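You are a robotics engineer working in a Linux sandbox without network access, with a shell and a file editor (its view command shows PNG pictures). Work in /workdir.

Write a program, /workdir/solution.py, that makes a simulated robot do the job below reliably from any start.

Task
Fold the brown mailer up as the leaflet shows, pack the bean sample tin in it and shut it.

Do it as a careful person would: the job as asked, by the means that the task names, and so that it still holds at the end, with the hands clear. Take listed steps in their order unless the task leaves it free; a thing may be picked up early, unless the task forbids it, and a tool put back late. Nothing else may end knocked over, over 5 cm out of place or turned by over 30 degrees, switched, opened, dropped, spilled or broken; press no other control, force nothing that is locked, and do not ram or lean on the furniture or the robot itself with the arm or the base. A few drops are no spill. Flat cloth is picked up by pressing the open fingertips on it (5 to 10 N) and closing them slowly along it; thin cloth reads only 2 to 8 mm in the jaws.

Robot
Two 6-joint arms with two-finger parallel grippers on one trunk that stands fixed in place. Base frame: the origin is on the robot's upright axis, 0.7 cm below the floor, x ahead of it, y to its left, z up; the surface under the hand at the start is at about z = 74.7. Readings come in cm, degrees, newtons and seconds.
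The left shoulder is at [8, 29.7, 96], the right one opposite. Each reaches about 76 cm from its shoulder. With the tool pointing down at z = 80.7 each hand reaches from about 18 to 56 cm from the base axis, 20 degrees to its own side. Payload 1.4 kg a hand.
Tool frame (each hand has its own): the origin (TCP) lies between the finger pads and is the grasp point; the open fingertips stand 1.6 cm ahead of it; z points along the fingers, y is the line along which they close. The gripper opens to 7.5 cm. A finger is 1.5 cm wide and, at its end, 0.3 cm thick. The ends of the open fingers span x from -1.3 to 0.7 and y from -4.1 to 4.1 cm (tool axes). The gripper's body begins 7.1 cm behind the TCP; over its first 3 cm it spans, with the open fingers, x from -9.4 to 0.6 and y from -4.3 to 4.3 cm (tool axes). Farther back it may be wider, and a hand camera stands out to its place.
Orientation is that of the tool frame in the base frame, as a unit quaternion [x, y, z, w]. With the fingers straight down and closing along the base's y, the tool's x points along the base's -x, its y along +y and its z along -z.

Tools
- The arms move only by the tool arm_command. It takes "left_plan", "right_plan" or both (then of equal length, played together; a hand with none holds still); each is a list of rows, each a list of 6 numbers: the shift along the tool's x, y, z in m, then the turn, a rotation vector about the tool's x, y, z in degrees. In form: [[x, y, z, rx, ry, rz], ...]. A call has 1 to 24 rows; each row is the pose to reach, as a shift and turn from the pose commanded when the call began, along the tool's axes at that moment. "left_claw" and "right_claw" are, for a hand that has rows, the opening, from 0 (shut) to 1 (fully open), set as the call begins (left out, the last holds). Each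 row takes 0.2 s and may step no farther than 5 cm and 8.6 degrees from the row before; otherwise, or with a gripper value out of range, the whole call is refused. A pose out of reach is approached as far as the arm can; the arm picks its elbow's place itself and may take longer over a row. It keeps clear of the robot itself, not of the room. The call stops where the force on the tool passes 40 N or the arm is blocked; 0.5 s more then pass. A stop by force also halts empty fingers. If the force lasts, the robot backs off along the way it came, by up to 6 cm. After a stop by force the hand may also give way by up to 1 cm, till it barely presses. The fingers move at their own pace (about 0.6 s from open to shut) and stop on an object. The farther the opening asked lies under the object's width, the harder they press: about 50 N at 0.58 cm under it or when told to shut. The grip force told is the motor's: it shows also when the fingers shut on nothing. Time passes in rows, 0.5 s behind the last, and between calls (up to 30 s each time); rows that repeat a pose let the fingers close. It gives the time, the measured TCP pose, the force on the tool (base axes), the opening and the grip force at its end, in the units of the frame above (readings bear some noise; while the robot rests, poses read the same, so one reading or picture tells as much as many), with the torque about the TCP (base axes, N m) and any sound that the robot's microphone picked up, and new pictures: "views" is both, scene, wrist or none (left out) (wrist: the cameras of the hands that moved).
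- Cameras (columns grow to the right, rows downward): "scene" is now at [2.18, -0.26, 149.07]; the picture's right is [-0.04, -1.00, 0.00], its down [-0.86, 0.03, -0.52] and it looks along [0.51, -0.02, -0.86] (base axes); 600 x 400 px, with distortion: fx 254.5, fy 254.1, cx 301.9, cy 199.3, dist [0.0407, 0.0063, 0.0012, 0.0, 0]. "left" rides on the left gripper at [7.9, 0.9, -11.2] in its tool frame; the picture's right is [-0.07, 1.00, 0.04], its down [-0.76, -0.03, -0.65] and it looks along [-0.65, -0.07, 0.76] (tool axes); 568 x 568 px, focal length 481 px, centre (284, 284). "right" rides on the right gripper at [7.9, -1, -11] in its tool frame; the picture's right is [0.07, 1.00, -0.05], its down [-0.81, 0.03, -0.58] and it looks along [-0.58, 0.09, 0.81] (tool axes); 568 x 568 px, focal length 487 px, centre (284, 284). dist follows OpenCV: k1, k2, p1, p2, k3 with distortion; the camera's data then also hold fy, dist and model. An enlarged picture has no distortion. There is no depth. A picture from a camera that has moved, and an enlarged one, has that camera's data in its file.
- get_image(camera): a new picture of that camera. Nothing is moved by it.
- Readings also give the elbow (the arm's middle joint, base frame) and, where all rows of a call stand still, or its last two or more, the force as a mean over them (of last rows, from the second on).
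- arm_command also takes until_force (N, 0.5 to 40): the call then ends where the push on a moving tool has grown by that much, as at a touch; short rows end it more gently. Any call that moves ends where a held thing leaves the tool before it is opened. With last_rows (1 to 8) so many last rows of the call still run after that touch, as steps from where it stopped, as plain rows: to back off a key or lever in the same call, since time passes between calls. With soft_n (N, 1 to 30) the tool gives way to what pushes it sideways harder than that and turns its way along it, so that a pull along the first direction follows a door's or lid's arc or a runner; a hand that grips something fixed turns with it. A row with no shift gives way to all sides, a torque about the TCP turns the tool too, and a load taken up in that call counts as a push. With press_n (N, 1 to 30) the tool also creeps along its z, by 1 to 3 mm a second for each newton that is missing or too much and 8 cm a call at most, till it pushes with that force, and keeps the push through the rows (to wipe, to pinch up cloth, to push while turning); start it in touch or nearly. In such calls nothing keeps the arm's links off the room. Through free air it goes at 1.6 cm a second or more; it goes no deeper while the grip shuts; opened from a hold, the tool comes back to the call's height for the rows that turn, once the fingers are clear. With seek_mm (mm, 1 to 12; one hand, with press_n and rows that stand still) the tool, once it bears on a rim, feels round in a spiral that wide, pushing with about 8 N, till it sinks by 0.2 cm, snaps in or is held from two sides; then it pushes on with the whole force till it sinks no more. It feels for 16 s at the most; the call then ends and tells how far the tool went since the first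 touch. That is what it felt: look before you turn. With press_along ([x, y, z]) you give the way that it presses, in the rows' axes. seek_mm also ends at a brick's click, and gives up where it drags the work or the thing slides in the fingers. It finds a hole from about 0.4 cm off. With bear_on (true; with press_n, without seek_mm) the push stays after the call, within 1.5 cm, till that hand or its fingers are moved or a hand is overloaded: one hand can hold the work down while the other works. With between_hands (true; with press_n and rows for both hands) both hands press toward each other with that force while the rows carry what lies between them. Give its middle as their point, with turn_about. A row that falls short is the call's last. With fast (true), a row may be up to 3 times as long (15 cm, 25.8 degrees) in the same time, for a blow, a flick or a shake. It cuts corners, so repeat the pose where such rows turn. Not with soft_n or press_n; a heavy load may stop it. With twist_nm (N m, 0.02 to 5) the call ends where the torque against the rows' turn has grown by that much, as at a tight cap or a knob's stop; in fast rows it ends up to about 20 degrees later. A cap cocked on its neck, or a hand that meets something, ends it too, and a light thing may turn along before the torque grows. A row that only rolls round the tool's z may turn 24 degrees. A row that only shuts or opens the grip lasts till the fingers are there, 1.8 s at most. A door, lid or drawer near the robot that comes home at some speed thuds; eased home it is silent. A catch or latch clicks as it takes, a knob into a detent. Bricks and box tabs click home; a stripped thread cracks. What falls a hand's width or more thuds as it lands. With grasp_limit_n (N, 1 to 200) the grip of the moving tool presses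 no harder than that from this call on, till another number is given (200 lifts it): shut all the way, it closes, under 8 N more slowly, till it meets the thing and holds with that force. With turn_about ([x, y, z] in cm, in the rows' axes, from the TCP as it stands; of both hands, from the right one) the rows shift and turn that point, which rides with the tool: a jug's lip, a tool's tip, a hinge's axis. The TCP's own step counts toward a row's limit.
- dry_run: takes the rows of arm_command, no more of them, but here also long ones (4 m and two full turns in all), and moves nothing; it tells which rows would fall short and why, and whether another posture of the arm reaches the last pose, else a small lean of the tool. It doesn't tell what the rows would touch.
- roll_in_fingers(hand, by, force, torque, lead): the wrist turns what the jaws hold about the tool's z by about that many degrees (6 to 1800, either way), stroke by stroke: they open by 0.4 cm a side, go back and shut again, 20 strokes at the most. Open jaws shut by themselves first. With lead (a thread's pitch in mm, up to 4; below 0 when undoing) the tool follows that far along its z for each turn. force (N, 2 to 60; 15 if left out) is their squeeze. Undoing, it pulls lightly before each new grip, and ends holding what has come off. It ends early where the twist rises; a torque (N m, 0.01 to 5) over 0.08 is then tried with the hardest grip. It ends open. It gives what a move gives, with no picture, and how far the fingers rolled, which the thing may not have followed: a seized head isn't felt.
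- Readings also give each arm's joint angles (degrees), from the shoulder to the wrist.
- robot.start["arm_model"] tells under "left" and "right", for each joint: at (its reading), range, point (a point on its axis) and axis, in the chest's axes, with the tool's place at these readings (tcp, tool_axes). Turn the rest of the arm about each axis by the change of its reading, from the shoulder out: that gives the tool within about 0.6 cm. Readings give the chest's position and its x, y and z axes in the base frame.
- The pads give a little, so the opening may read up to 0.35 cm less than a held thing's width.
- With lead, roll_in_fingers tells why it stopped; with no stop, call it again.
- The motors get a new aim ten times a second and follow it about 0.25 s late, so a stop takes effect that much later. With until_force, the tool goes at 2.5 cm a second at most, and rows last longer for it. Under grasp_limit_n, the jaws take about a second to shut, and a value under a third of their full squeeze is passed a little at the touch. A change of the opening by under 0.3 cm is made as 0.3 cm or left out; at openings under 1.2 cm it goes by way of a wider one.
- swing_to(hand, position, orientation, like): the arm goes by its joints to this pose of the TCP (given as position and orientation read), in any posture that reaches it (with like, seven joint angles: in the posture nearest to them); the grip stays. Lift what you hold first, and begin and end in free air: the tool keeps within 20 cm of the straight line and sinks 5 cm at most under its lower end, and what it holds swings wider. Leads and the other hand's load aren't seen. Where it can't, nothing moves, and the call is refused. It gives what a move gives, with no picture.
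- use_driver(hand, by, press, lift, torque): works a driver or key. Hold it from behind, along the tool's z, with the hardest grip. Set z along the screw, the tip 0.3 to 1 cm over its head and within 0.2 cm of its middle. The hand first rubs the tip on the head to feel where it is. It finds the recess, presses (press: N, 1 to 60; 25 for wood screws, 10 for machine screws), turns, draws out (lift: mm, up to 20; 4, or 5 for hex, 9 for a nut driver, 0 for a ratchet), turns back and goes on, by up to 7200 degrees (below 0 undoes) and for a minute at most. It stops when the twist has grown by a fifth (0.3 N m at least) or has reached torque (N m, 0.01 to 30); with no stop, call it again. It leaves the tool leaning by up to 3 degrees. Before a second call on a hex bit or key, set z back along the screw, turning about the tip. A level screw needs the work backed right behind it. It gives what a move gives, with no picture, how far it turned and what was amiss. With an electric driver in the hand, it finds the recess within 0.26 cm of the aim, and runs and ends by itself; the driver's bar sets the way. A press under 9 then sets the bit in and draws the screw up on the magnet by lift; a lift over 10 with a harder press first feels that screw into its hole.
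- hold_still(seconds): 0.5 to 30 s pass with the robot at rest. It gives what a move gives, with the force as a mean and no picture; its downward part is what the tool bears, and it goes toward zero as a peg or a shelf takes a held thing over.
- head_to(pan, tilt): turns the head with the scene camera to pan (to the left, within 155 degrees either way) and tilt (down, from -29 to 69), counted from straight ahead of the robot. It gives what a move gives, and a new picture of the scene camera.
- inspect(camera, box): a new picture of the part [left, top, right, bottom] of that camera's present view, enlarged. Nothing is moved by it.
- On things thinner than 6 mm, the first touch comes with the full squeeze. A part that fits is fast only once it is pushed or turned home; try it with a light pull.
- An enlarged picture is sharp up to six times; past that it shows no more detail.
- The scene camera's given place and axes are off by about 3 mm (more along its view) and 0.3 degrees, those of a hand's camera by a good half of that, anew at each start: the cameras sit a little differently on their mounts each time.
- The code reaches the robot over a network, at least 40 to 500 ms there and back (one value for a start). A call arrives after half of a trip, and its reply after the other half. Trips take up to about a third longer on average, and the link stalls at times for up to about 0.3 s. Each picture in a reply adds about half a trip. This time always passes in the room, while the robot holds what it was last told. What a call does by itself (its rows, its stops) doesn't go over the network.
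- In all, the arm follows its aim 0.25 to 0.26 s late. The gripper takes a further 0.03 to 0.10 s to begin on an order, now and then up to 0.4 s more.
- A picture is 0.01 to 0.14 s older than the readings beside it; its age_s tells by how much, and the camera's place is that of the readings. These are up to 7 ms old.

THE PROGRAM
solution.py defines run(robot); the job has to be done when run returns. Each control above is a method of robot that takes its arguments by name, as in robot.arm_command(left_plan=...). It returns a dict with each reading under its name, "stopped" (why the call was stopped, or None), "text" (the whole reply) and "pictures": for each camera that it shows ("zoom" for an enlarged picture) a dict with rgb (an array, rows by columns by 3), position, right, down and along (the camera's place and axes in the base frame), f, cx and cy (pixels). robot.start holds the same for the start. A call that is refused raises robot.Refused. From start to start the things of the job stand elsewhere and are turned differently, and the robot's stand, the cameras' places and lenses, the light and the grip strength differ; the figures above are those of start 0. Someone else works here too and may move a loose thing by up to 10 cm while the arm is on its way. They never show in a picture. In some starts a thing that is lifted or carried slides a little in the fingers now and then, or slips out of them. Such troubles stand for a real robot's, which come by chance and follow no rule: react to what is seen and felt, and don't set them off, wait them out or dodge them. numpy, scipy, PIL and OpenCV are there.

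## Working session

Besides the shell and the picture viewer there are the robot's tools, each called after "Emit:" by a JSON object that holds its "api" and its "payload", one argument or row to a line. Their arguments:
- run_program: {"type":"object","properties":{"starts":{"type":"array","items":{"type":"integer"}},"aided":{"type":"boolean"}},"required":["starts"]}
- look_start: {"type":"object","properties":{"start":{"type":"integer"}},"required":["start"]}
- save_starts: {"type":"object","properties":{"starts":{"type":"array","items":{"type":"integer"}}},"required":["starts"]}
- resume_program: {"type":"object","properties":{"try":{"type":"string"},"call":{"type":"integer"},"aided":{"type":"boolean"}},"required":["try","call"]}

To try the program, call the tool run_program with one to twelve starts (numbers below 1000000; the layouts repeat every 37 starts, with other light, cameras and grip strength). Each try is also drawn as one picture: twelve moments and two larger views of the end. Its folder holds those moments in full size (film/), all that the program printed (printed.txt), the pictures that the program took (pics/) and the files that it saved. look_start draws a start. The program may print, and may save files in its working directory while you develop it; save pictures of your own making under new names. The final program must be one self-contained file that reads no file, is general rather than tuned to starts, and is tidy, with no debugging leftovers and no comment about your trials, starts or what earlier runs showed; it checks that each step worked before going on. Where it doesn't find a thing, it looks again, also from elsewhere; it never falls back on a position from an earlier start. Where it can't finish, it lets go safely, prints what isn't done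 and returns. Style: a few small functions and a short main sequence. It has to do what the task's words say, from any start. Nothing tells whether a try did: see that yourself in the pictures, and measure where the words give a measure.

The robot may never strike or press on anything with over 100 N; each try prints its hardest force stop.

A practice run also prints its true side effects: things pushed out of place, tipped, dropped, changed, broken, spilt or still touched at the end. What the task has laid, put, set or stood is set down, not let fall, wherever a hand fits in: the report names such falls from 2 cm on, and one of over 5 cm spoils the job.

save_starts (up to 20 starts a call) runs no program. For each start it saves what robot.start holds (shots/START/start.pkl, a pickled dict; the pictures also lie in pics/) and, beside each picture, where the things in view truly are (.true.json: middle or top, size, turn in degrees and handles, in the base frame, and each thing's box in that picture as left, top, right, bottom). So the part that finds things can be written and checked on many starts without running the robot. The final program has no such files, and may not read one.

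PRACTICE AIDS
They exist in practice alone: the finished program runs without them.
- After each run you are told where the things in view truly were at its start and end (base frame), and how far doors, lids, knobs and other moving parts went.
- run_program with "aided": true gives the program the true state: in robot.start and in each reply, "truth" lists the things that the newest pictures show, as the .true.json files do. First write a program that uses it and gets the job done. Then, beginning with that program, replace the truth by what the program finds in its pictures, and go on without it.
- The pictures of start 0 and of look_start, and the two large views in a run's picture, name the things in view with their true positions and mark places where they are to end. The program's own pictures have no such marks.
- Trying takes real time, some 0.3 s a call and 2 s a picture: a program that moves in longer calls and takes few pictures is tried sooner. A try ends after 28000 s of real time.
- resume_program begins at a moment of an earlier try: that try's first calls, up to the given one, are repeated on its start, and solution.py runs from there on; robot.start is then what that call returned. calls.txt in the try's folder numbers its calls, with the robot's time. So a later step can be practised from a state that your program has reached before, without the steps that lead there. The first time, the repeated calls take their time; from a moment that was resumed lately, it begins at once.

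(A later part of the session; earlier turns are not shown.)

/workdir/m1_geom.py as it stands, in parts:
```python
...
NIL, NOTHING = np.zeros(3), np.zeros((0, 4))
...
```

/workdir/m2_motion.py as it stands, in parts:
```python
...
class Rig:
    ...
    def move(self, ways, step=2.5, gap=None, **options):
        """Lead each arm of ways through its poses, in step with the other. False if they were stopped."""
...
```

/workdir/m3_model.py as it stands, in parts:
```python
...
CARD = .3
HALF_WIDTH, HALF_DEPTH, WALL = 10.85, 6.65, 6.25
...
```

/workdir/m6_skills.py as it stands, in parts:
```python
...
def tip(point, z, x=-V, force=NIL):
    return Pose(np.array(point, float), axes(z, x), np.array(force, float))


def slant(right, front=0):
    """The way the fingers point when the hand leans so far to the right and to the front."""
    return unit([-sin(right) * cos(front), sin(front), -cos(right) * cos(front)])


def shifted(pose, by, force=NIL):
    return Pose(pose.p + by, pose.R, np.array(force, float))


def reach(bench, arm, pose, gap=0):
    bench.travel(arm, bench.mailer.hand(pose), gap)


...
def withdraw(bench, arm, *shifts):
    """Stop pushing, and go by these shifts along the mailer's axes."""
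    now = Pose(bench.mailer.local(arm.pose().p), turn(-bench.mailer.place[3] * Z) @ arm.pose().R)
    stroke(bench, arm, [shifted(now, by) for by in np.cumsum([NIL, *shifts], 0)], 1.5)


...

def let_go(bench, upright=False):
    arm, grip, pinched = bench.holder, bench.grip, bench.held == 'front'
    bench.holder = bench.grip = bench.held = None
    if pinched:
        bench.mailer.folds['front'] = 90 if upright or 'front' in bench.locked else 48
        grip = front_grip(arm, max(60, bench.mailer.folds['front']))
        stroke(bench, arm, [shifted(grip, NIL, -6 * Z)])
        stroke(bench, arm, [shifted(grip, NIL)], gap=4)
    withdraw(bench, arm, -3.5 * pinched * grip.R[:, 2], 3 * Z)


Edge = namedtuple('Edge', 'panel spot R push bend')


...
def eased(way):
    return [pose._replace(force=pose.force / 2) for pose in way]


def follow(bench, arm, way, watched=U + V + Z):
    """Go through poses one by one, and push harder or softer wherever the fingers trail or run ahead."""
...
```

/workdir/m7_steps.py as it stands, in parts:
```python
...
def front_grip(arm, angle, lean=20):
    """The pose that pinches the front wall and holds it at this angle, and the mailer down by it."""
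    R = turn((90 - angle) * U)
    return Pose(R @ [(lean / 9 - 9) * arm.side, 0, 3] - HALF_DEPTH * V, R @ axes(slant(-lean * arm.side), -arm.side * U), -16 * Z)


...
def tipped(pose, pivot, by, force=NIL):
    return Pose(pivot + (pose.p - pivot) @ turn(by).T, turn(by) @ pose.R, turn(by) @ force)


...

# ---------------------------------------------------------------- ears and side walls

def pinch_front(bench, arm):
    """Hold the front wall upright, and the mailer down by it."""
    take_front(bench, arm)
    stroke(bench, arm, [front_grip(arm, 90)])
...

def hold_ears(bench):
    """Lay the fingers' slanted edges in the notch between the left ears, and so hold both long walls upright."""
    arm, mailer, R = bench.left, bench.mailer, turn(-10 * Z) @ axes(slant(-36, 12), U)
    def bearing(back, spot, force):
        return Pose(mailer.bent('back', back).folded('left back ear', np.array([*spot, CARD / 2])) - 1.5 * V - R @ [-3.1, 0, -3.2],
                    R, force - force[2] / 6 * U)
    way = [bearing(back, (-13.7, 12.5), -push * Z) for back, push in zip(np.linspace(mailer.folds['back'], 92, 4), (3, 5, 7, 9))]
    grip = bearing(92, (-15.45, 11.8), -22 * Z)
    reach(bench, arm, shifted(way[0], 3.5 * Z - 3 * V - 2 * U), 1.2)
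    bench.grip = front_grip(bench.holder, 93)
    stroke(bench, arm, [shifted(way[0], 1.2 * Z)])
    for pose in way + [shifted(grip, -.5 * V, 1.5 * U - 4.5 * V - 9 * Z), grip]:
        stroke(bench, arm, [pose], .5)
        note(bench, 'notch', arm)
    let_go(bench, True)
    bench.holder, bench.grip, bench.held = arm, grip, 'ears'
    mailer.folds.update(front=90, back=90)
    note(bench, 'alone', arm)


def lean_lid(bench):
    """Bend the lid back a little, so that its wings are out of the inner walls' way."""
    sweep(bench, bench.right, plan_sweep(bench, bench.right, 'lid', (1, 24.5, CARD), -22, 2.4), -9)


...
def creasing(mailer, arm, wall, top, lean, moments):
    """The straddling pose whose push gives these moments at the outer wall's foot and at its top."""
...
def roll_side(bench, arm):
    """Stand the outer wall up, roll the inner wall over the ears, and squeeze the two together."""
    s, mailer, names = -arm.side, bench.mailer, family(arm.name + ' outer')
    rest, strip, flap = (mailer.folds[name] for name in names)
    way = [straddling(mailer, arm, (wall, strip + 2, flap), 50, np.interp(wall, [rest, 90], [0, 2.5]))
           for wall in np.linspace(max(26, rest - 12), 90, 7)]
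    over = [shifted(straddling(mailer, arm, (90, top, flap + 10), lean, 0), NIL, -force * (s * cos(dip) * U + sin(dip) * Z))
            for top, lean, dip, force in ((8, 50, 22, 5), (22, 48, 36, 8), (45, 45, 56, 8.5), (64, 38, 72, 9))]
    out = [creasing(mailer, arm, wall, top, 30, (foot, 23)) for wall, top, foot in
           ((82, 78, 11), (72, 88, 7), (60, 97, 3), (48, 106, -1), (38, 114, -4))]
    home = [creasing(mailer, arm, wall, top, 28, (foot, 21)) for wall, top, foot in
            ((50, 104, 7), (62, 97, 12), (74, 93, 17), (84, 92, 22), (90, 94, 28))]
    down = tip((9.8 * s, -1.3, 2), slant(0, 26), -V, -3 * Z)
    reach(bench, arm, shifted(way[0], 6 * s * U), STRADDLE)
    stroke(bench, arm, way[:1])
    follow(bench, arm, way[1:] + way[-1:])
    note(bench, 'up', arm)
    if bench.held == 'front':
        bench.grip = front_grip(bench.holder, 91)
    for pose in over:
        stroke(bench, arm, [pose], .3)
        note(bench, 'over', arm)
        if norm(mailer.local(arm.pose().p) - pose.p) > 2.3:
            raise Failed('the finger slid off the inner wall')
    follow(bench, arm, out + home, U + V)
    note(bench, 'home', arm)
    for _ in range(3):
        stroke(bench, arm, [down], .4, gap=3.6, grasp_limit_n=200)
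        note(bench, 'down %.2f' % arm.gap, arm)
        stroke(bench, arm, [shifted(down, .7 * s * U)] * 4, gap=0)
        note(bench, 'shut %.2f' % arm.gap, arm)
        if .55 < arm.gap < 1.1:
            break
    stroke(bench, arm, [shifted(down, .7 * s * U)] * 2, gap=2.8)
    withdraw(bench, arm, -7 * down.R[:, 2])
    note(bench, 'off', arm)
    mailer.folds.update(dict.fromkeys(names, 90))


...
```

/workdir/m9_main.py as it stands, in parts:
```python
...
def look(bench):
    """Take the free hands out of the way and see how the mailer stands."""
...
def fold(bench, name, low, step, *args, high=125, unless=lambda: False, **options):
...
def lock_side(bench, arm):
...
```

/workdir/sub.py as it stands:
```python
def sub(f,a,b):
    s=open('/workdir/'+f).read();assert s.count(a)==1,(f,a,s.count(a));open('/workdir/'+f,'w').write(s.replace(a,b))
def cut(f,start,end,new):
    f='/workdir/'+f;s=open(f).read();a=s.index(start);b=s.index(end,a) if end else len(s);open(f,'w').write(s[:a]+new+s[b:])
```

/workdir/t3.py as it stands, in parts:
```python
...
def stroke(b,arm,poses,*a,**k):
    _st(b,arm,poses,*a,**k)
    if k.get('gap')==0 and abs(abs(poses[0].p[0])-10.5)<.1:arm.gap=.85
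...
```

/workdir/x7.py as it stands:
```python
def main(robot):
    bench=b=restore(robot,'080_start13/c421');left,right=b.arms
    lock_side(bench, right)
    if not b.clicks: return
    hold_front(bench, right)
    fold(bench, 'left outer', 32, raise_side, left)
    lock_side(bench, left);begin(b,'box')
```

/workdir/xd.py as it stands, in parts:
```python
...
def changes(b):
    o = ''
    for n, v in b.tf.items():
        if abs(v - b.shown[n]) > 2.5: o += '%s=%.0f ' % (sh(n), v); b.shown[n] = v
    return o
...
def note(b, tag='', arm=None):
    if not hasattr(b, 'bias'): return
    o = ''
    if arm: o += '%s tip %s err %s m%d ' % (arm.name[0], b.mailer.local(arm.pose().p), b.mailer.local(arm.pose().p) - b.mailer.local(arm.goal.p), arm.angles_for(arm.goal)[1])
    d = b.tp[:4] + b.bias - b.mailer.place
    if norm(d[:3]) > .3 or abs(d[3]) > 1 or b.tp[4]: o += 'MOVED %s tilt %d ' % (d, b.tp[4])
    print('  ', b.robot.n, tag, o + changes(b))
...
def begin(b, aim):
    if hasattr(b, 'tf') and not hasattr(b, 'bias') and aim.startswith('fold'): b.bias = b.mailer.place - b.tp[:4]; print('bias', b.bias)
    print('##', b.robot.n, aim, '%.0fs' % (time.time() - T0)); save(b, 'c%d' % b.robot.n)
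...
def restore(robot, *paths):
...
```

```bash
cd /workdir && T=1 ./ft 081 13 up
```

```text
 431 up r tip [12.1 -2 7.4] err [-.1 0 0] m37 Router=90 Rtop=4 
 432 over r tip [11.5 -2.4 7.2] err [-.2 -.4 -.1] m37 Rtop=12 Rinner=9 
 433 over r tip [10.8 -2.3 7.1] err [-.4 -.3 -.1] m37 Rtop=27 
 434 over r tip [10.1 -2.4 6.4] err [-.3 -.4 -.3] m38 Rtop=52 
 435 over r tip [10 -2.3 5.8] err [-.1 -.3 -.3] m40 Rtop=68 Rinner=14 
 436 ~ x[.3 .3 0] r tip [10.7 -2.4 5.7] err [-.3 -.4 -.4] m42 Router=85 Rtop=82 
 437 ~ x[.6 .7 0] r tip [11.7 -2.4 5.7] err [-.4 -.4 -.1] m42 Router=78 Rtop=87 Rinner=10 
 438 ~ x[1.5 1 0] r tip [12.3 -2.4 5.6] err [-1 -.4 .2] m41 Router=73 Rtop=90 Rinner=9 
 439 ~ x[2.5 1.3 0] r tip [13.3 -2.4 5.2] err [-1.1 -.4 .4] m41 Router=63 Rtop=100 Rinner=7 
 440 ~ x[3.5 1.6 0] r tip [13.9 -2.4 5] err [-1.3 -.4 .9] m40 Router=57 Rtop=104 Rinner=5 RbackE=87 
 441 ~ x[3.2 2 0] r tip [14.7 -2.4 4.9] err [.3 -.4 -.1] m41 Router=49 Rtop=107 Rinner=5 RbackE=86 
 442 ~ x[2.1 2.5 0] r tip [15.2 -2.5 4.6] err [2.1 -.5 -.9] m42 Router=44 Rtop=110 Rinner=5 RbackE=85 
 443 ~ x[1 3 0] r tip [15.1 -2.6 4.6] err [3.2 -.6 -1] m43 Router=44 Rtop=114 Rinner=1 
```

```bash
cd /workdir && cat > e.py <<'E'
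from sub import *
sub('m7_steps.py','((82, 78, 11), (72, 88, 7), (60, 97, 3), (48, 106, -1), (38, 114, -4))','((82, 80, 8), (72, 90, -3), (60, 100, -12), (48, 107, -16))')
sub('m7_steps.py','''(foot, 21)) for wall, top, foot in
            ((50, 104, 7), (62, 97, 12), (74, 93, 17), (84, 92, 22), (90, 94, 28))]''','''(foot, 20)) for wall, top, foot in
            ((62, 97, 20), (74, 92, 26), (84, 90, 32), (90, 92, 36))]''')
sub('m7_steps.py','''    follow(bench, arm, out + home, U + V)
''','''    follow(bench, arm, out, U)
    follow(bench, arm, home, U)
''')
E
python3 e.py && ./mk x7.py
```

```text
(no output)
```

Emit:
{"api": "resume_program", "payload": {
  "try": "080_start13",
  "call": 421,
  "aided": true
}}

```text
start 13: the program ran to its end; ended at 1154 s after 38 calls; force stops 0; side effects: roast box left front ear is still touched; roast box left back ear is still touched; picture: runs/082_start13/film.png
truly, at the start (base frame, cm): brown mailer middle [37.8, 7.5, 74.4], turned -59.0 degrees; bean sample tin middle [61.8, -21.2, 75.9], turned -91.0 degrees; brown mailer inside top [38.2, 7.7, 74.5], turned -59.0 degrees; brown mailer left outer wall middle [30.6, 19.5, 74.4], turned to 0.0 degrees (shut 90.0, open 0.0); brown mailer left front ear middle [22.6, 14.1, 74.4], turned to -0.0 degrees (shut 90.0, open 0.0); brown mailer left wall top middle [28.8, 22.5, 74.4], turned to 0.0 degrees (shut 90.0, open 0.0); brown mailer front wall middle [29.4, 2.5, 74.4], turned to 0.0 degrees (shut 90.0, open 0.0); brown mailer left inner wall middle [27.0, 25.4, 74.4], turned to 0.0 degrees (shut 90.0, open 0.0); brown mailer left back ear middle [39.1, 24.0, 74.4], turned to 0.0 degrees (shut 90.0, open 0.0); brown mailer back wall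 middle [46.2, 12.6, 74.4], turned to -0.0 degrees (shut 90.0, open 0.0); brown mailer right outer wall middle [45.1, -4.5, 74.4], turned to 0.0 degrees (shut 90.0, open 0.0); brown mailer left lid wing middle [48.4, 28.0, 74.4], turned to 0.0 degrees (shut 90.0, open 0.0); brown mailer right front ear middle [36.5, -9.0, 74.4], turned to -0.0 degrees (shut 90.0, open 0.0); brown mailer lid middle [54.5, 17.5, 74.4], turned to -0.0 degrees (shut 90.0, open 0.0); brown mailer right back ear middle [53.1, 1.0, 74.4], turned to 0.0 degrees (shut 90.0, open 0.0); brown mailer right wall top middle [46.9, -7.5, 74.4], turned to 0.0 degrees (shut 90.0, open 0.0)
truly, at the end (base frame, cm): brown mailer middle [42.9, 1.9, 74.4], turned -79.0 degrees; bean sample tin middle [49.9, -32.1, 75.9], turned -92.0 degrees; brown mailer inside top [43.3, 1.9, 74.5], turned -79.0 degrees; brown mailer left front ear middle [37.4, 11.0, 77.3], turned to 99.2 degrees (shut 90.0, open 0.0); brown mailer left back ear middle [44.7, 12.8, 77.6], turned to 92.1 degrees (shut 90.0, open 0.0); brown mailer front wall middle [36.5, 0.6, 77.5], turned to 92.0 degrees (shut 90.0, open 0.0); brown mailer left outer wall middle [40.2, 15.6, 74.4], turned to 0.3 degrees (shut 90.0, open 0.0); brown mailer back wall middle [49.7, 3.2, 77.5], turned to 85.4 degrees (shut 90.0, open 0.0); brown mailer left wall top middle [39.5, 19.0, 74.4], turned to 1.1 degrees (shut 90.0, open 0.0); brown mailer left lid wing middle [48.9, 15.3, 87.2], turned to 0.2 degrees (shut 90.0, open 0.0); brown mailer lid middle [51.2, 3.5, 87.0], turned to -7.1 degrees (shut 90.0, open 0.0); brown mailer left inner wall middle [38.8, 22.4, 74.6], turned to 1.0 degrees (shut 90.0, open 0.0); brown mailer right front ear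 middle [41.5, -9.1, 77.3], turned to 90.9 degrees (shut 90.0, open 0.0); brown mailer right back ear middle [48.8, -7.8, 77.6], turned to 87.3 degrees (shut 90.0, open 0.0); brown mailer right inner wall middle [45.4, -10.5, 82.4], turned to 20.8 degrees (shut 90.0, open 0.0); brown mailer right outer wall middle [45.4, -10.7, 76.9], turned to 51.2 degrees (shut 90.0, open 0.0)
truly, parts that move: brown mailer left outer wall turns from 90 (shut) to 0 (open) degrees: 0 at the start, 0 to 0.3 on the way, 0.3 at the end; brown mailer left front ear turns from 90 (shut) to 0 (open) degrees: -0 at the start, -0 to 99.2 on the way, 99.2 at the end; brown mailer left wall top turns from 90 (shut) to 0 (open) degrees: 0 at the start, 0 to 1.1 on the way, 1.1 at the end; brown mailer front wall turns from 90 (shut) to 0 (open) degrees: 0 at the start, 0 to 92 on the way, 92 at the end; brown mailer left inner wall turns from 90 (shut) to 0 (open) degrees: 0 at the start, 0 to 1 on the way, 1 at the end; brown mailer left back ear turns from 90 (shut) to 0 (open) degrees: 0 at the start, 0 to 92.1 on the way, 92.1 at the end; brown mailer back wall turns from 90 (shut) to 0 (open) degrees: -0 at the start, -0 to 88.5 on the way, 85.4 at the end; brown mailer right outer wall turns from 90 (shut) to 0 (open) degrees: 0 at the start, 0 to 90.4 on the way, 51.2 at the end
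END 110s
```

```bash
cd /workdir && T=1 ./ft 082 13 up
```

```text
 431 up r tip [12.2 -1.7 7.5] err [-.1 .3 .1] m37 Router=90 Rtop=4 
 432 over r tip [11.6 -2.4 7.2] err [-.1 -.4 -.2] m37 Rtop=12 Rinner=9 
 433 over r tip [10.8 -2.4 7] err [-.3 -.4 -.3] m37 Rtop=28 Rinner=11 
 434 over r tip [10.1 -2.4 6.3] err [-.3 -.4 -.4] m38 Rtop=55 
 435 over r tip [10.1 -2.3 5.8] err [0 -.3 -.3] m40 Rtop=68 
 436 ~ x[.2 0 0] r tip [10.8 -2.4 5.7] err [-.2 -.4 -.3] m42 Router=86 Rtop=82 
 437 ~ x[.7 0 0] r tip [11.5 -2.3 5.7] err [-.6 -.3 -0] m42 Router=82 Rtop=84 
 438 ~ x[1.1 0 0] r tip [12.9 -2.4 5.3] err [-.4 -.4 0] m41 Router=69 Rtop=98 Rinner=7 
 439 ~ x[1.6 0 0] r tip [13.8 -2.3 5.1] err [-.6 -.3 .4] m41 Router=60 Rtop=103 Rinner=5 RbackE=87 
 440 ~ x[.3 0 0] r tip [12.8 -2.4 5.5] err [-.3 -.4 -0] m42 Router=68 Rtop=100 Rinner=4 
 441 ~ x[-.4 0 0] r tip [12.6 -2.4 5.5] err [.7 -.4 -.2] m43 Router=70 Rtop=99 Rinner=4 
 442 ~ x[-1.4 0 0] r tip [12.1 -2.4 5.5] err [1.3 -.4 0] m43 Router=71 Rtop=98 Rinner=7 
 443 ~ x[-2.5 0 0] r tip [11.4 -2.2 5.6] err [1.3 -.2 .4] m43 Router=72 Rtop=94 
 443 home r tip [11.4 -2.2 5.6] err [1.3 -.2 .4] m43 Router=72 Rtop=94 
 444 down 3.49 r tip [11.1 -2.1 5.9] err [1.3 -.8 3.9] m56 Rtop=71 Rinner=42 RbackE=96 
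 445 shut .00 r tip [10.6 1.2 6.6] err [.1 2.5 4.6] m55 MOVED [1.3 1 0 7.5] Router=81 Rtop=91 Rinner=14 LfrontE=98 
 446 down 3.61 r tip [9 1.3 6.2] err [-.8 2.6 4.2] m56 MOVED [1.3 1 0 7.5] RbackE=92 
 447 shut .00 r tip [10.4 1.8 6.7] err [-.1 3.1 4.7] m55 MOVED [1.4 1.1 0 8.3] Rinner=11 
 448 down 3.53 r tip [11.1 1.8 6.3] err [1.3 3.1 4.3] m56 MOVED [1.4 1.1 0 8.3] Rtop=84 Rinner=26 
 449 shut .00 r tip [10.2 2.1 6.8] err [-.3 3.4 4.8] m55 MOVED [1.4 1.1 0 8.5] Rtop=88 Rinner=18 
 451 off r tip [8.8 -.8 13.1] err [-.1 .1 .1] m57 MOVED [1.4 1.1 0 8.5] back=85 Rtop=85 
 454 seat r tip [10.8 -.4 6.1] err [.4 -.4 -.4] m47 MOVED [1.4 1.1 0 8.5] Router=74 Rtop=88 RbackE=87 
 LOOK 0 moved [1.4 1.2 8.4] Router=51 Rtop=60 Rinner=21 
```

```bash
cd /workdir && cat > e.py <<'E'
from sub import *
cut('m7_steps.py','    home = [creasing','    down = tip','''    home = [creasing(mailer, arm, wall, top, 30, moments) for wall, top, *moments in
            ((60, 78, 6, 9), (75, 70, 18, 7), (90, 70, 28, 9), (90, 92, 30, 22))]
''')
sub('m7_steps.py','''    note(bench, 'home', arm)
''','''    note(bench, 'home', arm)
    if bench.held == 'ears':
        bench.grip = eased([bench.grip])[0]
''')
sub('xd.py',"if abs(v - b.shown[n]) > 2.5: o += '%s=%.0f '","if abs(v - b.shown[n]) > (.7 if n in ('front', 'back') and v > 84 else 2.5): o += '%s=%.0f '")
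E
python3 e.py && ./mk x7.py
```

```text
(no output)
```

Emit:
{"api": "resume_program", "payload": {
  "try": "080_start13",
  "call": 421,
  "aided": true
}}

```text
start 13: the program ran to its end; ended at 1142 s after 34 calls; force stops 0; side effects: roast box left front ear is still touched; roast box left back ear is still touched; picture: runs/083_start13/film.png
truly, at the start (base frame, cm): brown mailer middle [37.8, 7.5, 74.4], turned -59.0 degrees; bean sample tin middle [61.8, -21.2, 75.9], turned -91.0 degrees; brown mailer inside top [38.2, 7.7, 74.5], turned -59.0 degrees; brown mailer left outer wall middle [30.6, 19.5, 74.4], turned to 0.0 degrees (shut 90.0, open 0.0); brown mailer left front ear middle [22.6, 14.1, 74.4], turned to -0.0 degrees (shut 90.0, open 0.0); brown mailer left wall top middle [28.8, 22.5, 74.4], turned to 0.0 degrees (shut 90.0, open 0.0); brown mailer front wall middle [29.4, 2.5, 74.4], turned to 0.0 degrees (shut 90.0, open 0.0); brown mailer left inner wall middle [27.0, 25.4, 74.4], turned to 0.0 degrees (shut 90.0, open 0.0); brown mailer left back ear middle [39.1, 24.0, 74.4], turned to 0.0 degrees (shut 90.0, open 0.0); brown mailer back wall middle [46.2, 12.6, 74.4], turned to -0.0 degrees (shut 90.0, open 0.0); brown mailer right outer wall middle [45.1, -4.5, 74.4], turned to 0.0 degrees (shut 90.0, open 0.0); brown mailer left lid wing middle [48.4, 28.0, 74.4], turned to 0.0 degrees (shut 90.0, open 0.0); brown mailer right front ear middle [36.5, -9.0, 74.4], turned to -0.0 degrees (shut 90.0, open 0.0); brown mailer lid middle [54.5, 17.5, 74.4], turned to -0.0 degrees (shut 90.0, open 0.0); brown mailer right back ear middle [53.1, 1.0, 74.4], turned to 0.0 degrees (shut 90.0, open 0.0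); brown mailer right wall top middle [46.9, -7.5, 74.4], turned to 0.0 degrees (shut 90.0, open 0.0)
truly, at the end (base frame, cm): brown mailer middle [41.5, 1.4, 74.4], turned -87.0 degrees; bean sample tin middle [49.9, -32.1, 75.9], turned -92.0 degrees; brown mailer inside top [41.9, 1.4, 74.5], turned -87.0 degrees; brown mailer left front ear middle [37.4, 11.3, 77.3], turned to 97.5 degrees (shut 90.0, open 0.0); brown mailer left back ear middle [44.8, 11.9, 77.6], turned to 92.9 degrees (shut 90.0, open 0.0); brown mailer front wall middle [35.0, 1.1, 77.5], turned to 91.7 degrees (shut 90.0, open 0.0); brown mailer left outer wall middle [40.8, 15.4, 74.4], turned to 0.6 degrees (shut 90.0, open 0.0); brown mailer back wall middle [48.3, 1.7, 77.5], turned to 86.4 degrees (shut 90.0, open 0.0); brown mailer left wall top middle [40.6, 18.9, 74.5], turned to 0.9 degrees (shut 90.0, open 0.0); brown mailer left lid wing middle [49.1, 13.9, 87.2], turned to 0.2 degrees (shut 90.0, open 0.0); brown mailer lid middle [49.7, 1.8, 87.1], turned to -6.8 degrees (shut 90.0, open 0.0); brown mailer left inner wall middle [40.4, 22.3, 74.6], turned to 0.9 degrees (shut 90.0, open 0.0); brown mailer right front ear middle [38.5, -9.3, 77.3], turned to 89.4 degrees (shut 90.0, open 0.0); brown mailer right inner wall middle [42.1, -10.2, 80.6], turned to 59.5 degrees (shut 90.0, open 0.0); brown mailer right outer wall middle [42.2, -11.5, 76.8], turned to 50.1 degrees (shut 90.0, open 0.0); brown mailer tuck flap middle [51.4, 1.9, 96.2], turned to -0.0 degrees (shut 90.0, open 0.0)
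truly, parts that move: brown mailer left outer wall turns from 90 (shut) to 0 (open) degrees: 0 at the start, 0 to 0.6 on the way, 0.6 at the end; brown mailer left front ear turns from 90 (shut) to 0 (open) degrees: -0 at the start, -0 to 97.6 on the way, 97.5 at the end; brown mailer left wall top turns from 90 (shut) to 0 (open) degrees: 0 at the start, 0 to 1.1 on the way, 0.9 at the end; brown mailer front wall turns from 90 (shut) to 0 (open) degrees: 0 at the start, 0 to 92 on the way, 91.7 at the end; brown mailer left inner wall turns from 90 (shut) to 0 (open) degrees: 0 at the start, 0 to 1 on the way, 0.9 at the end; brown mailer left back ear turns from 90 (shut) to 0 (open) degrees: 0 at the start, 0 to 93.5 on the way, 92.9 at the end; brown mailer back wall turns from 90 (shut) to 0 (open) degrees: -0 at the start, -0 to 88.5 on the way, 86.4 at the end; brown mailer right outer wall turns from 90 (shut) to 0 (open) degrees: 0 at the start, 0 to 90.4 on the way, 50.1 at the end
END 95s
```

```bash
cd /workdir && T=1 ./ft 083 13 ' 435 '
```

```text
 435 over r tip [10.1 -2.3 5.9] err [0 -.3 -.3] m40 Rtop=68 Rinner=13 
 436 ~ x[.2 0 0] r tip [10.8 -2.4 5.7] err [-.2 -.4 -.3] m42 Router=86 Rtop=82 
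 437 ~ x[.7 0 0] r tip [11.6 -2.4 5.7] err [-.5 -.4 -0] m42 Router=81 Rtop=85 
 438 ~ x[1 0 0] r tip [12.9 -2.4 5.3] err [-.4 -.4 .1] m41 Router=68 Rtop=98 Rinner=7 
 439 ~ x[1.2 0 0] r tip [14.2 -2.4 5] err [-.2 -.4 .2] m41 Router=55 Rtop=106 Rinner=4 RbackE=86 
 440 ~ x[-.3 0 0] r tip [14.1 -2.5 5.5] err [.3 -.5 -.6] m42 Router=58 Rtop=95 Rinner=6 RbackE=87 
 441 ~ x[0 0 0] r tip [11.8 -2.5 6.4] err [-.3 -.5 -.2] m42 Router=80 Rtop=74 Rinner=4 
 442 ~ x[.4 0 0] r tip [9.7 -2.7 6.1] err [-.4 -.7 0] m43 Rtop=74 Rinner=7 
 443 ~ x[.7 0 0] r tip [9.7 -2.5 5.6] err [-.4 -.5 .5] m42 Rtop=76 Rinner=17 
 443 home r tip [9.7 -2.5 5.6] err [-.4 -.5 .5] m42 Rtop=76 Rinner=17 
 444 down 3.61 r tip [9.6 -2.4 2.5] err [-.2 -1.1 .5] m56 front=91 back=86 Rtop=99 Rinner=50 
 445 shut .84 r tip [10 -1.9 1.9] err [-.5 -.6 -.1] m55 MOVED [.1 .7 0 .5] back=85 Rtop=68 Rinner=112 LfrontE=97 
 447 off r tip [10 -4.7 8.2] err [.2 .1 -0] m54 MOVED [0 .7 0 0] Router=52 Rtop=56 Rinner=59 
 450 seat r tip [10.6 -.4 6.2] err [.2 -.4 -.4] m47 MOVED [0 .7 0 0] back=86 
 LOOK 0 moved [0 .7 0] RbackE=87 
```

```bash
cd /workdir && cat > e.py <<'E'
from sub import *
cut('m7_steps.py','''    if bench.held == 'ears':
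        bench.grip = eased''','''    stroke(bench, arm, [shifted(down, .7 * s * U)] * 2''','''    stroke(bench, arm, [down], .4, gap=3.6, grasp_limit_n=200)
    note(bench, 'down %.2f' % arm.gap, arm)
    for gap in 2.4, 1.7, 1.3, .95, .6:
        stroke(bench, arm, [shifted(down, (1.2 - gap / 2) * s * U, -3 * Z)] * 3, gap=gap)
        note(bench, 'shut %.2f' % arm.gap, arm)
    stroke(bench, arm, [shifted(down, .7 * s * U - .8 * Z, -8 * Z)] * 3, gap=0, grasp_limit_n=6)
    note(bench, 'light %.2f' % arm.gap, arm)
''')
E
python3 e.py && ./mk x7.py
```

```text
(no output)
```

Emit:
{"api": "resume_program", "payload": {
  "try": "080_start13",
  "call": 421,
  "aided": true
}}

```text
start 13: the program ran to its end; ended at 1157 s after 42 calls; force stops 0; side effects: roast box left front ear is still touched; roast box left back ear is still touched; picture: runs/084_start13/film.png
truly, at the start (base frame, cm): brown mailer middle [37.8, 7.5, 74.4], turned -59.0 degrees; bean sample tin middle [61.8, -21.2, 75.9], turned -91.0 degrees; brown mailer inside top [38.2, 7.7, 74.5], turned -59.0 degrees; brown mailer left outer wall middle [30.6, 19.5, 74.4], turned to 0.0 degrees (shut 90.0, open 0.0); brown mailer left front ear middle [22.6, 14.1, 74.4], turned to -0.0 degrees (shut 90.0, open 0.0); brown mailer left wall top middle [28.8, 22.5, 74.4], turned to 0.0 degrees (shut 90.0, open 0.0); brown mailer front wall middle [29.4, 2.5, 74.4], turned to 0.0 degrees (shut 90.0, open 0.0); brown mailer left inner wall middle [27.0, 25.4, 74.4], turned to 0.0 degrees (shut 90.0, open 0.0); brown mailer left back ear middle [39.1, 24.0, 74.4], turned to 0.0 degrees (shut 90.0, open 0.0); brown mailer back wall middle [46.2, 12.6, 74.4], turned to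 -0.0 degrees (shut 90.0, open 0.0); brown mailer right outer wall middle [45.1, -4.5, 74.4], turned to 0.0 degrees (shut 90.0, open 0.0); brown mailer left lid wing middle [48.4, 28.0, 74.4], turned to 0.0 degrees (shut 90.0, open 0.0); brown mailer right front ear middle [36.5, -9.0, 74.4], turned to -0.0 degrees (shut 90.0, open 0.0); brown mailer lid middle [54.5, 17.5, 74.4], turned to -0.0 degrees (shut 90.0, open 0.0); brown mailer right back ear middle [53.1, 1.0, 74.4], turned to 0.0 degrees (shut 90.0, open 0.0); brown mailer right wall top middle [46.9, -7.5, 74.4], turned to 0.0 degrees (shut 90.0, open 0.0)
truly, at the end (base frame, cm): brown mailer middle [41.6, 0.9, 74.4], turned -87.0 degrees; bean sample tin middle [49.9, -32.1, 75.9], turned -92.0 degrees; brown mailer inside top [42.0, 0.9, 74.5], turned -87.0 degrees; brown mailer left front ear middle [37.4, 11.1, 77.3], turned to 91.9 degrees (shut 90.0, open 0.0); brown mailer left back ear middle [44.8, 11.6, 77.6], turned to 91.3 degrees (shut 90.0, open 0.0); brown mailer left outer wall middle [40.8, 14.9, 74.4], turned to 0.2 degrees (shut 90.0, open 0.0); brown mailer front wall middle [35.1, 0.5, 77.5], turned to 91.5 degrees (shut 90.0, open 0.0); brown mailer back wall middle [48.5, 1.3, 77.5], turned to 86.7 degrees (shut 90.0, open 0.0); brown mailer left wall top middle [40.6, 18.4, 74.4], turned to 1.0 degrees (shut 90.0, open 0.0); brown mailer left lid wing middle [49.1, 13.5, 87.2], turned to 0.2 degrees (shut 90.0, open 0.0); brown mailer lid middle [49.8, 1.4, 87.1], turned to -6.9 degrees (shut 90.0, open 0.0); brown mailer left inner wall middle [40.4, 21.8, 74.5], turned to 1.0 degrees (shut 90.0, open 0.0); brown mailer right front ear middle [38.7, -9.8, 77.3], turned to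 89.4 degrees (shut 90.0, open 0.0); brown mailer right inner wall middle [42.3, -10.6, 80.8], turned to 57.3 degrees (shut 90.0, open 0.0); brown mailer right outer wall middle [42.4, -11.9, 76.9], turned to 51.7 degrees (shut 90.0, open 0.0); brown mailer tuck flap middle [51.4, 1.5, 96.2], turned to -0.0 degrees (shut 90.0, open 0.0)
truly, parts that move: brown mailer left outer wall turns from 90 (shut) to 0 (open) degrees: 0 at the start, 0 to 0.3 on the way, 0.2 at the end; brown mailer left front ear turns from 90 (shut) to 0 (open) degrees: -0 at the start, -0 to 93.7 on the way, 91.9 at the end; brown mailer left wall top turns from 90 (shut) to 0 (open) degrees: 0 at the start, 0 to 1.1 on the way, 1 at the end; brown mailer front wall turns from 90 (shut) to 0 (open) degrees: 0 at the start, 0 to 92 on the way, 91.5 at the end; brown mailer left inner wall turns from 90 (shut) to 0 (open) degrees: 0 at the start, 0 to 1 on the way, 1 at the end; brown mailer left back ear turns from 90 (shut) to 0 (open) degrees: 0 at the start, 0 to 92.9 on the way, 91.3 at the end; brown mailer back wall turns from 90 (shut) to 0 (open) degrees: -0 at the start, -0 to 88.4 on the way, 86.7 at the end; brown mailer right outer wall turns from 90 (shut) to 0 (open) degrees: 0 at the start, 0 to 90.4 on the way, 51.7 at the end
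END 123s
```

```bash
cd /workdir && ./ft 084 13 ' 435 '
```

```text
 435 over r tip [10.1 -2.2 5.9] err [0 -.2 -.3] m40 Rtop=68 Rinner=13 
 443 home r tip [9.7 -2.5 5.6] err [-.4 -.5 .4] m42 Rtop=75 Rinner=18 
 444 down 3.63 r tip [9.6 -2.9 1.3] err [-.2 -1.6 -.7] m56 front=91 back=87 Rtop=99 Rinner=58 
 445 shut 2.62 r tip [9.7 -2.9 1.3] err [-.1 -1.6 -.7] m56 Rtop=94 Rinner=68 
 446 shut 1.83 r tip [10.1 -2.8 1.3] err [-.1 -1.5 -.7] m55 Rtop=75 Rinner=95 
 >> stopped in row 4 (right hand): the held thing left the tool; the commanded pose is now the measured one
 448 shut 1.28 r tip [10.5 -2.7 1.3] err [.1 -1.4 -.7] m55 Rtop=70 Rinner=108 
 >> stopped in row 4 (right hand): the held thing left the tool; the commanded pose is now the measured one
 450 shut 1.03 r tip [10.4 -2.6 1.3] err [-.1 -1.3 -.7] m55 
 451 shut .86 r tip [10.4 -2.6 1.3] err [-.3 -1.3 -.7] m55 Rinner=111 
 452 light .86 r tip [10.4 -2.6 1.3] err [-.1 -1.3 .1] m55 
 454 off r tip [10.4 -5.3 8] err [-.1 .2 .1] m53 Router=87 Rinner=74 
 457 seat r tip [10.8 -.5 6.3] err [.4 -.5 -.2] m47 Rtop=80 Rinner=48 
 LOOK 0 moved [.1 .2 .5] Router=52 Rtop=66 Rinner=57 
```

```bash
cd /workdir && cat > e.py <<'E'
from sub import *
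cut('m7_steps.py','''    for gap in 2.4, 1.7''','''    stroke(bench, arm, [shifted(down, .7 * s * U)] * 2''','''    stroke(bench, arm, [shifted(down, .7 * s * U)] * 4, gap=1.)
    note(bench, 'shut %.2f' % arm.gap, arm)
    for depth, share in (.6, 1), (1.2, 1), (1.6, .5), (2, .5), (2.4, .5), (2.8, 0):
        bench.grip = bench.grip._replace(force=share * bench.grip.force)
        stroke(bench, arm, [shifted(down, .7 * s * U - depth * Z, -8 * Z)], .3)
        note(bench, 'slide %.2f %.1f' % (arm.gap, bench.tf['right top']), arm)
''')
sub('m7_steps.py','down = tip((9.8 * s, -1.3, 2), slant(0, 26), -V, -3 * Z)','down = tip((9.8 * s, -1.3, 3.4), slant(0, 26), -V, -2 * Z)')
E
python3 e.py && ./mk x7.py
```

```text
(no output)
```

Emit:
{"api": "resume_program", "payload": {
  "try": "080_start13",
  "call": 421,
  "aided": true
}}

```text
start 13: the program ran to its end; ended at 1122 s after 27 calls; force stops 1, the hardest at 40 N; side effects: roast box right roll is still touched; roast box right inner is still touched; roast box left front ear is still touched; roast box left back ear is still touched; picture: runs/085_start13/film.png
truly, at the start (base frame, cm): brown mailer middle [37.8, 7.5, 74.4], turned -59.0 degrees; bean sample tin middle [61.8, -21.2, 75.9], turned -91.0 degrees; brown mailer inside top [38.2, 7.7, 74.5], turned -59.0 degrees; brown mailer left outer wall middle [30.6, 19.5, 74.4], turned to 0.0 degrees (shut 90.0, open 0.0); brown mailer left front ear middle [22.6, 14.1, 74.4], turned to -0.0 degrees (shut 90.0, open 0.0); brown mailer left wall top middle [28.8, 22.5, 74.4], turned to 0.0 degrees (shut 90.0, open 0.0); brown mailer front wall middle [29.4, 2.5, 74.4], turned to 0.0 degrees (shut 90.0, open 0.0); brown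 mailer left inner wall middle [27.0, 25.4, 74.4], turned to 0.0 degrees (shut 90.0, open 0.0); brown mailer left back ear middle [39.1, 24.0, 74.4], turned to 0.0 degrees (shut 90.0, open 0.0); brown mailer back wall middle [46.2, 12.6, 74.4], turned to -0.0 degrees (shut 90.0, open 0.0); brown mailer right outer wall middle [45.1, -4.5, 74.4], turned to 0.0 degrees (shut 90.0, open 0.0); brown mailer left lid wing middle [48.4, 28.0, 74.4], turned to 0.0 degrees (shut 90.0, open 0.0); brown mailer right front ear middle [36.5, -9.0, 74.4], turned to -0.0 degrees (shut 90.0, open 0.0); brown mailer lid middle [54.5, 17.5, 74.4], turned to -0.0 degrees (shut 90.0, open 0.0); brown mailer right back ear middle [53.1, 1.0, 74.4], turned to 0.0 degrees (shut 90.0, open 0.0); brown mailer right wall top middle [46.9, -7.5, 74.4], turned to 0.0 degrees (shut 90.0, open 0.0)
truly, at the end (base frame, cm): brown mailer middle [41.6, 0.8, 74.4], turned -87.0 degrees; bean sample tin middle [49.9, -32.1, 75.9], turned -92.0 degrees; brown mailer inside top [42.0, 0.8, 74.5], turned -87.0 degrees; brown mailer right wall top middle [42.3, -9.9, 80.8], turned to 78.7 degrees (shut 90.0, open 0.0); brown mailer right inner wall middle [42.1, -6.5, 80.8], turned to 13.9 degrees (shut 90.0, open 0.0); brown mailer right front ear middle [38.7, -9.8, 77.3], turned to 91.2 degrees (shut 90.0, open 0.0); brown mailer left front ear middle [37.5, 10.9, 77.3], turned to 91.9 degrees (shut 90.0, open 0.0); brown mailer left back ear middle [44.8, 11.3, 77.5], turned to 93.1 degrees (shut 90.0, open 0.0); brown mailer right outer wall middle [42.3, -10.2, 77.5], turned to 88.1 degrees (shut 90.0, open 0.0); brown mailer right back ear middle [46.0, -9.5, 77.5], turned to 89.6 degrees (shut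 90.0, open 0.0); brown mailer left outer wall middle [40.8, 14.7, 74.4], turned to 0.3 degrees (shut 90.0, open 0.0); brown mailer front wall middle [35.1, 0.4, 77.5], turned to 92.0 degrees (shut 90.0, open 0.0); brown mailer back wall middle [48.4, 1.2, 77.5], turned to 87.9 degrees (shut 90.0, open 0.0); brown mailer left wall top middle [40.6, 18.2, 74.4], turned to 1.1 degrees (shut 90.0, open 0.0); brown mailer left lid wing middle [48.9, 13.3, 87.2], turned to 0.2 degrees (shut 90.0, open 0.0); brown mailer right lid wing middle [50.2, -10.8, 87.2], turned to 1.3 degrees (shut 90.0, open 0.0)
truly, parts that move: brown mailer left outer wall turns from 90 (shut) to 0 (open) degrees: 0 at the start, 0 to 0.3 on the way, 0.3 at the end; brown mailer left front ear turns from 90 (shut) to 0 (open) degrees: -0 at the start, -0 to 91.9 on the way, 91.9 at the end; brown mailer left wall top turns from 90 (shut) to 0 (open) degrees: 0 at the start, 0 to 1.1 on the way, 1.1 at the end; brown mailer front wall turns from 90 (shut) to 0 (open) degrees: 0 at the start, 0 to 92 on the way, 92 at the end; brown mailer left inner wall turns from 90 (shut) to 0 (open) degrees: 0 at the start, 0 to 1 on the way, 1 at the end; brown mailer left back ear turns from 90 (shut) to 0 (open) degrees: 0 at the start, 0 to 93.1 on the way, 93.1 at the end; brown mailer back wall turns from 90 (shut) to 0 (open) degrees: -0 at the start, -0 to 88.5 on the way, 87.9 at the end; brown mailer right outer wall turns from 90 (shut) to 0 (open) degrees: 0 at the start, 0 to 90.4 on the way, 88.1 at the end
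EXC Failed('the right hand was stopped') [('main', 1797), ('lock_side', 1646), ('roll_side', 1431), ('stroke', 901)]
END 66s
```

```bash
cd /workdir && ./ft 085 13 ' 435 '
```

```text
 435 over r tip [10.1 -2.3 5.9] err [0 -.3 -.3] m40 Rtop=68 Rinner=13 
 443 home r tip [9.7 -2.6 5.6] err [-.4 -.6 .4] m42 Rtop=76 Rinner=17 
 444 down 3.57 r tip [9.6 -2.7 6.5] err [-.2 -1.4 3.1] m57 
 445 shut 1.03 r tip [9.9 -2.3 6.7] err [-.6 -1 3.3] m56 
 446 slide 1.03 78.3 r tip [10.1 -2.5 6.1] err [-.4 -1.2 3.3] m55 Rtop=78 Rinner=14 
 >> stopped in row 3 (right hand): the force on the tool passed its limit at 40 N (the readings are from after the stop); the commande
```

```bash
cd /workdir && cat > e.py <<'E'
from sub import *
cut('m7_steps.py','''    stroke(bench, arm, [down], .4, gap=3.6''','''    stroke(bench, arm, [shifted(down, .7 * s * U)] * 2''','''    stroke(bench, arm, [shifted(down, NIL, -8 * Z)], .4, gap=3.6, grasp_limit_n=200)
    note(bench, 'down %.2f' % arm.gap, arm)
    stroke(bench, arm, [down], .4)
    note(bench, 'down %.2f' % arm.gap, arm)
    stroke(bench, arm, [shifted(down, .7 * s * U)] * 4, gap=1.)
    note(bench, 'shut %.2f' % arm.gap, arm)
    for depth, push in (.4, 22), (.8, 22), (1, 14), (1.2, 10), (1.4, 7), (1.6, 5), (1.8, 3), (2, 0):
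        bench.grip = bench.grip._replace(force=push * (U / 6 - Z))
        stroke(bench, arm, [shifted(down, .7 * s * U - depth * Z, -6 * Z)], .3)
        note(bench, 'slide %d %.2f %.1f' % (push, arm.gap, bench.tf['right top']), arm)
    bench.grip = bench.grip._replace(force=14 * (U / 6 - Z))
''')
E
python3 e.py && ./mk x7.py
```

```text
(no output)
```

Emit:
{"api": "resume_program", "payload": {
  "try": "080_start13",
  "call": 421,
  "aided": true
}}

```text
start 13: the program ran to its end; ended at 1126 s after 30 calls; force stops 1, the hardest at 40 N; side effects: roast box right roll is still touched; roast box right inner is still touched; roast box left front ear is still touched; roast box left back ear is still touched; picture: runs/086_start13/film.png
truly, at the start (base frame, cm): brown mailer middle [37.8, 7.5, 74.4], turned -59.0 degrees; bean sample tin middle [61.8, -21.2, 75.9], turned -91.0 degrees; brown mailer inside top [38.2, 7.7, 74.5], turned -59.0 degrees; brown mailer left outer wall middle [30.6, 19.5, 74.4], turned to 0.0 degrees (shut 90.0, open 0.0); brown mailer left front ear middle [22.6, 14.1, 74.4], turned to -0.0 degrees (shut 90.0, open 0.0); brown mailer left wall top middle [28.8, 22.5, 74.4], turned to 0.0 degrees (shut 90.0, open 0.0); brown mailer front wall middle [29.4, 2.5, 74.4], turned to 0.0 degrees (shut 90.0, open 0.0); brown mailer left inner wall middle [27.0, 25.4, 74.4], turned to 0.0 degrees (shut 90.0, open 0.0); brown mailer left back ear middle [39.1, 24.0, 74.4], turned to 0.0 degrees (shut 90.0, open 0.0); brown mailer back wall middle [46.2, 12.6, 74.4], turned to -0.0 degrees (shut 90.0, open 0.0); brown mailer right outer wall middle [45.1, -4.5, 74.4], turned to 0.0 degrees (shut 90.0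, open 0.0); brown mailer left lid wing middle [48.4, 28.0, 74.4], turned to 0.0 degrees (shut 90.0, open 0.0); brown mailer right front ear middle [36.5, -9.0, 74.4], turned to -0.0 degrees (shut 90.0, open 0.0); brown mailer lid middle [54.5, 17.5, 74.4], turned to -0.0 degrees (shut 90.0, open 0.0); brown mailer right back ear middle [53.1, 1.0, 74.4], turned to 0.0 degrees (shut 90.0, open 0.0); brown mailer right wall top middle [46.9, -7.5, 74.4], turned to 0.0 degrees (shut 90.0, open 0.0)
truly, at the end (base frame, cm): brown mailer middle [41.6, 0.8, 74.4], turned -87.0 degrees; bean sample tin middle [49.9, -32.1, 75.9], turned -92.0 degrees; brown mailer inside top [42.0, 0.8, 74.5], turned -87.0 degrees; brown mailer right wall top middle [42.2, -9.9, 80.8], turned to 78.5 degrees (shut 90.0, open 0.0); brown mailer right inner wall middle [42.0, -6.5, 80.8], turned to 14.2 degrees (shut 90.0, open 0.0); brown mailer right front ear middle [38.6, -9.9, 77.3], turned to 91.2 degrees (shut 90.0, open 0.0); brown mailer left front ear middle [37.5, 10.9, 77.3], turned to 91.9 degrees (shut 90.0, open 0.0); brown mailer left back ear middle [44.8, 11.3, 77.5], turned to 93.2 degrees (shut 90.0, open 0.0); brown mailer right outer wall middle [42.2, -10.2, 77.5], turned to 88.1 degrees (shut 90.0, open 0.0); brown mailer right back ear middle [46.0, -9.5, 77.5], turned to 89.6 degrees (shut 90.0, open 0.0); brown mailer left outer wall middle [40.8, 14.7, 74.4], turned to 0.3 degrees (shut 90.0, open 0.0); brown mailer front wall middle [35.1, 0.4, 77.5], turned to 92.0 degrees (shut 90.0, open 0.0); brown mailer back wall middle [48.4, 1.1, 77.5], turned to 87.8 degrees (shut 90.0, open 0.0); brown mailer left wall top middle [40.6, 18.2, 74.4], turned to 1.1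 degrees (shut 90.0, open 0.0); brown mailer right lid wing middle [50.2, -10.8, 87.2], turned to 1.3 degrees (shut 90.0, open 0.0); brown mailer left lid wing middle [48.9, 13.2, 87.2], turned to 0.2 degrees (shut 90.0, open 0.0)
truly, parts that move: brown mailer left outer wall turns from 90 (shut) to 0 (open) degrees: 0 at the start, 0 to 0.3 on the way, 0.3 at the end; brown mailer left front ear turns from 90 (shut) to 0 (open) degrees: -0 at the start, -0 to 91.9 on the way, 91.9 at the end; brown mailer left wall top turns from 90 (shut) to 0 (open) degrees: 0 at the start, 0 to 1.1 on the way, 1.1 at the end; brown mailer front wall turns from 90 (shut) to 0 (open) degrees: 0 at the start, 0 to 92 on the way, 92 at the end; brown mailer left inner wall turns from 90 (shut) to 0 (open) degrees: 0 at the start, 0 to 1 on the way, 1 at the end; brown mailer left back ear turns from 90 (shut) to 0 (open) degrees: 0 at the start, 0 to 93.2 on the way, 93.2 at the end; brown mailer back wall turns from 90 (shut) to 0 (open) degrees: -0 at the start, -0 to 88.5 on the way, 87.8 at the end; brown mailer right outer wall turns from 90 (shut) to 0 (open) degrees: 0 at the start, 0 to 90.4 on the way, 88.1 at the end
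EXC Failed('the right hand was stopped') [('main', 1800), ('lock_side', 1649), ('roll_side', 1433), ('stroke', 901)]
END 72s
```

```bash
cd /workdir && ./ft 086 13 ' 435 '
```

```text
 435 over r tip [10.1 -2.3 5.8] err [0 -.3 -.3] m40 Rtop=68 Rinner=13 
 443 home r tip [9.9 -2.5 5.6] err [-.1 -.5 .5] m42 Rtop=74 Rinner=19 
 444 down 3.57 r tip [9.9 -2.7 6.2] err [.1 -1.4 2.8] m57 
 445 down 3.57 r tip [10 -2.5 6.6] err [.2 -1.2 3.2] m57 
 446 shut .99 r tip [9.9 -2.2 6.7] err [-.6 -.9 3.3] m56 
 447 slide 22 .99 77.6 r tip [10 -2.3 6.2] err [-.5 -1 3.2] m56 Rtop=78 Rinner=15 
 448 slide 22 .99 78.0 r tip [10 -2.3 6.2] err [-.5 -1 3.6] m55 
 449 slide 14 .99 78.4 r tip [10 -2.3 6.2] err [-.5 -1 3.8] m55 
 >> stopped in row 3 (right hand): the force on the tool passed its limit at 40 N (the readings are from after the stop); the commande
```

```bash
cd /workdir && mkdir -p old/c9 && cp m*.py old/c9/
cat > e.py <<'E'
from sub import *
cut('m7_steps.py','def hold_ears','def lean_lid','''def draw_ears(bench, grip, start, end):
    """Pinch the left back ear lightly and draw the back wall up by it. The grip is that at the wall's stop."""
    arm = bench.left
    way = [tipped(grip, HALF_DEPTH * V, (angle - WALL_STOP) * U) for angle in np.linspace(start, end, 4)]
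    stroke(bench, arm, [shifted(way[0], -4 * way[0].R[:, 2]), way[0]])
    note(bench, 'around', arm)
    stroke(bench, arm, way[:1] * 6, gap=0, grasp_limit_n=12)
    note(bench, 'bite %.2f' % arm.gap, arm)
    for pose in way[1:]:
        stroke(bench, arm, [shifted(pose, NIL, grip.force)], .5)
        note(bench, 'draw %.2f' % arm.gap, arm)
    return way


def hold_ears(bench):
    """Pinch both left ears at once, and so hold both long walls upright."""
    arm, mailer = bench.left, bench.mailer
    one, both = tip((-10.3, 1.4, 2.3), slant(0, 30), -V, -V - 2 * Z), tip((-10.3, -1.2, CARD), slant(0, 15), -V, -3 * V - 12 * Z)
    reach(bench, arm, tip((-10.3, 1, 11), slant(0, 8)), 3.5)
    way = draw_ears(bench, one, mailer.folds['back'], 85)
    stroke(bench, arm, way[2:3] * 3, gap=3.5)
    note(bench, 'open', arm)
    draw_ears(bench, both, 73, WALL_STOP)
    grip = shifted(both, NIL, -24 * Z)
    stroke(bench, arm, [grip])
    stroke(bench, arm, [grip], gap=0, grasp_limit_n=200)
    note(bench, 'both %.2f' % arm.gap, arm)
    let_go(bench, True)
    bench.holder, bench.grip, bench.held = arm, grip, 'ears'
    mailer.folds.update(front=90, back=90)
    note(bench, 'alone', arm)


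def ease_walls(bench):
    """Raise the pinched ears a little, for at their stop the long walls are in the inner wall's way."""
    arm, hand = bench.holder, bench.mailer.hand
    bench.move({arm: [hand(shifted(bench.grip, NIL, -10 * Z))]})
    floor = arm.pose().p[2]
    for rise in np.arange(.1, 1.6, .1):
        grip = shifted(bench.grip, rise * Z, -6 * Z)
        bench.move({arm: [hand(grip)]})
        note(bench, 'ease %.2f' % (arm.pose().p[2] - floor), arm)
        if arm.pose().p[2] > floor + .22:
            break
    bench.grip = grip


''')
cut('m7_steps.py','''    follow(bench, arm, home, U)''','''    stroke(bench, arm, [shifted(down, .7 * s * U)] * 2''','''    follow(bench, arm, home[:-1], U)
    if bench.held == 'ears':
        ease_walls(bench)
    stroke(bench, arm, home[-1:], .3)
    note(bench, 'home', arm)
    stroke(bench, arm, [down], .4, gap=3.6, grasp_limit_n=200)
    note(bench, 'down %.2f' % arm.gap, arm)
    stroke(bench, arm, [shifted(down, .7 * s * U)] * 4, gap=1.)
    note(bench, 'shut %.2f' % arm.gap, arm)
    for depth in .6, 1.2, 1.8:
        stroke(bench, arm, [shifted(down, .7 * s * U - depth * Z, -6 * Z)], .3)
        note(bench, 'slide %.2f %.1f' % (arm.gap, bench.tf[names[1]]), arm)
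''')
sub('m7_steps.py','(90, 92, 30, 22)','(90, 96, 30, 22)')
sub('m7_steps.py','''# ---------------------------------------------------------------- ears and side walls
''','''# ---------------------------------------------------------------- ears and side walls

WALL_STOP = 92

''')
cut('m6_skills.py','def let_go','Edge = ','''def let_go(bench, upright=False):
    arm, grip, held = bench.holder, bench.grip, bench.held
    bench.holder = bench.grip = bench.held = None
    if held == 'front':
        bench.mailer.folds['front'] = 90 if upright or 'front' in bench.locked else 48
        grip = front_grip(arm, max(60, bench.mailer.folds['front']))
    if held:
        stroke(bench, arm, [shifted(grip, NIL, -6 * Z)])
        stroke(bench, arm, [shifted(grip, NIL)], gap=4 if held == 'front' else 2.5)
    withdraw(bench, arm, -(WALL + .3 - grip.p[2]) * bool(held) * grip.R[:, 2], 3 * Z)


''')
E
python3 e.py && cat > x7.py <<'E'
def main(robot):
    bench=b=restore(robot,'075_start13/c393');left,right=b.arms
    hold_ears(b);look(b)
    if min(b.tf['front'],b.tf['back'])<85: return
    fold(bench, 'lid', -30, lean_lid, high=-4)
    lock_side(bench, right)
    begin(b,'one side')
E
./mk x7.py
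```

```text
(no output)
```

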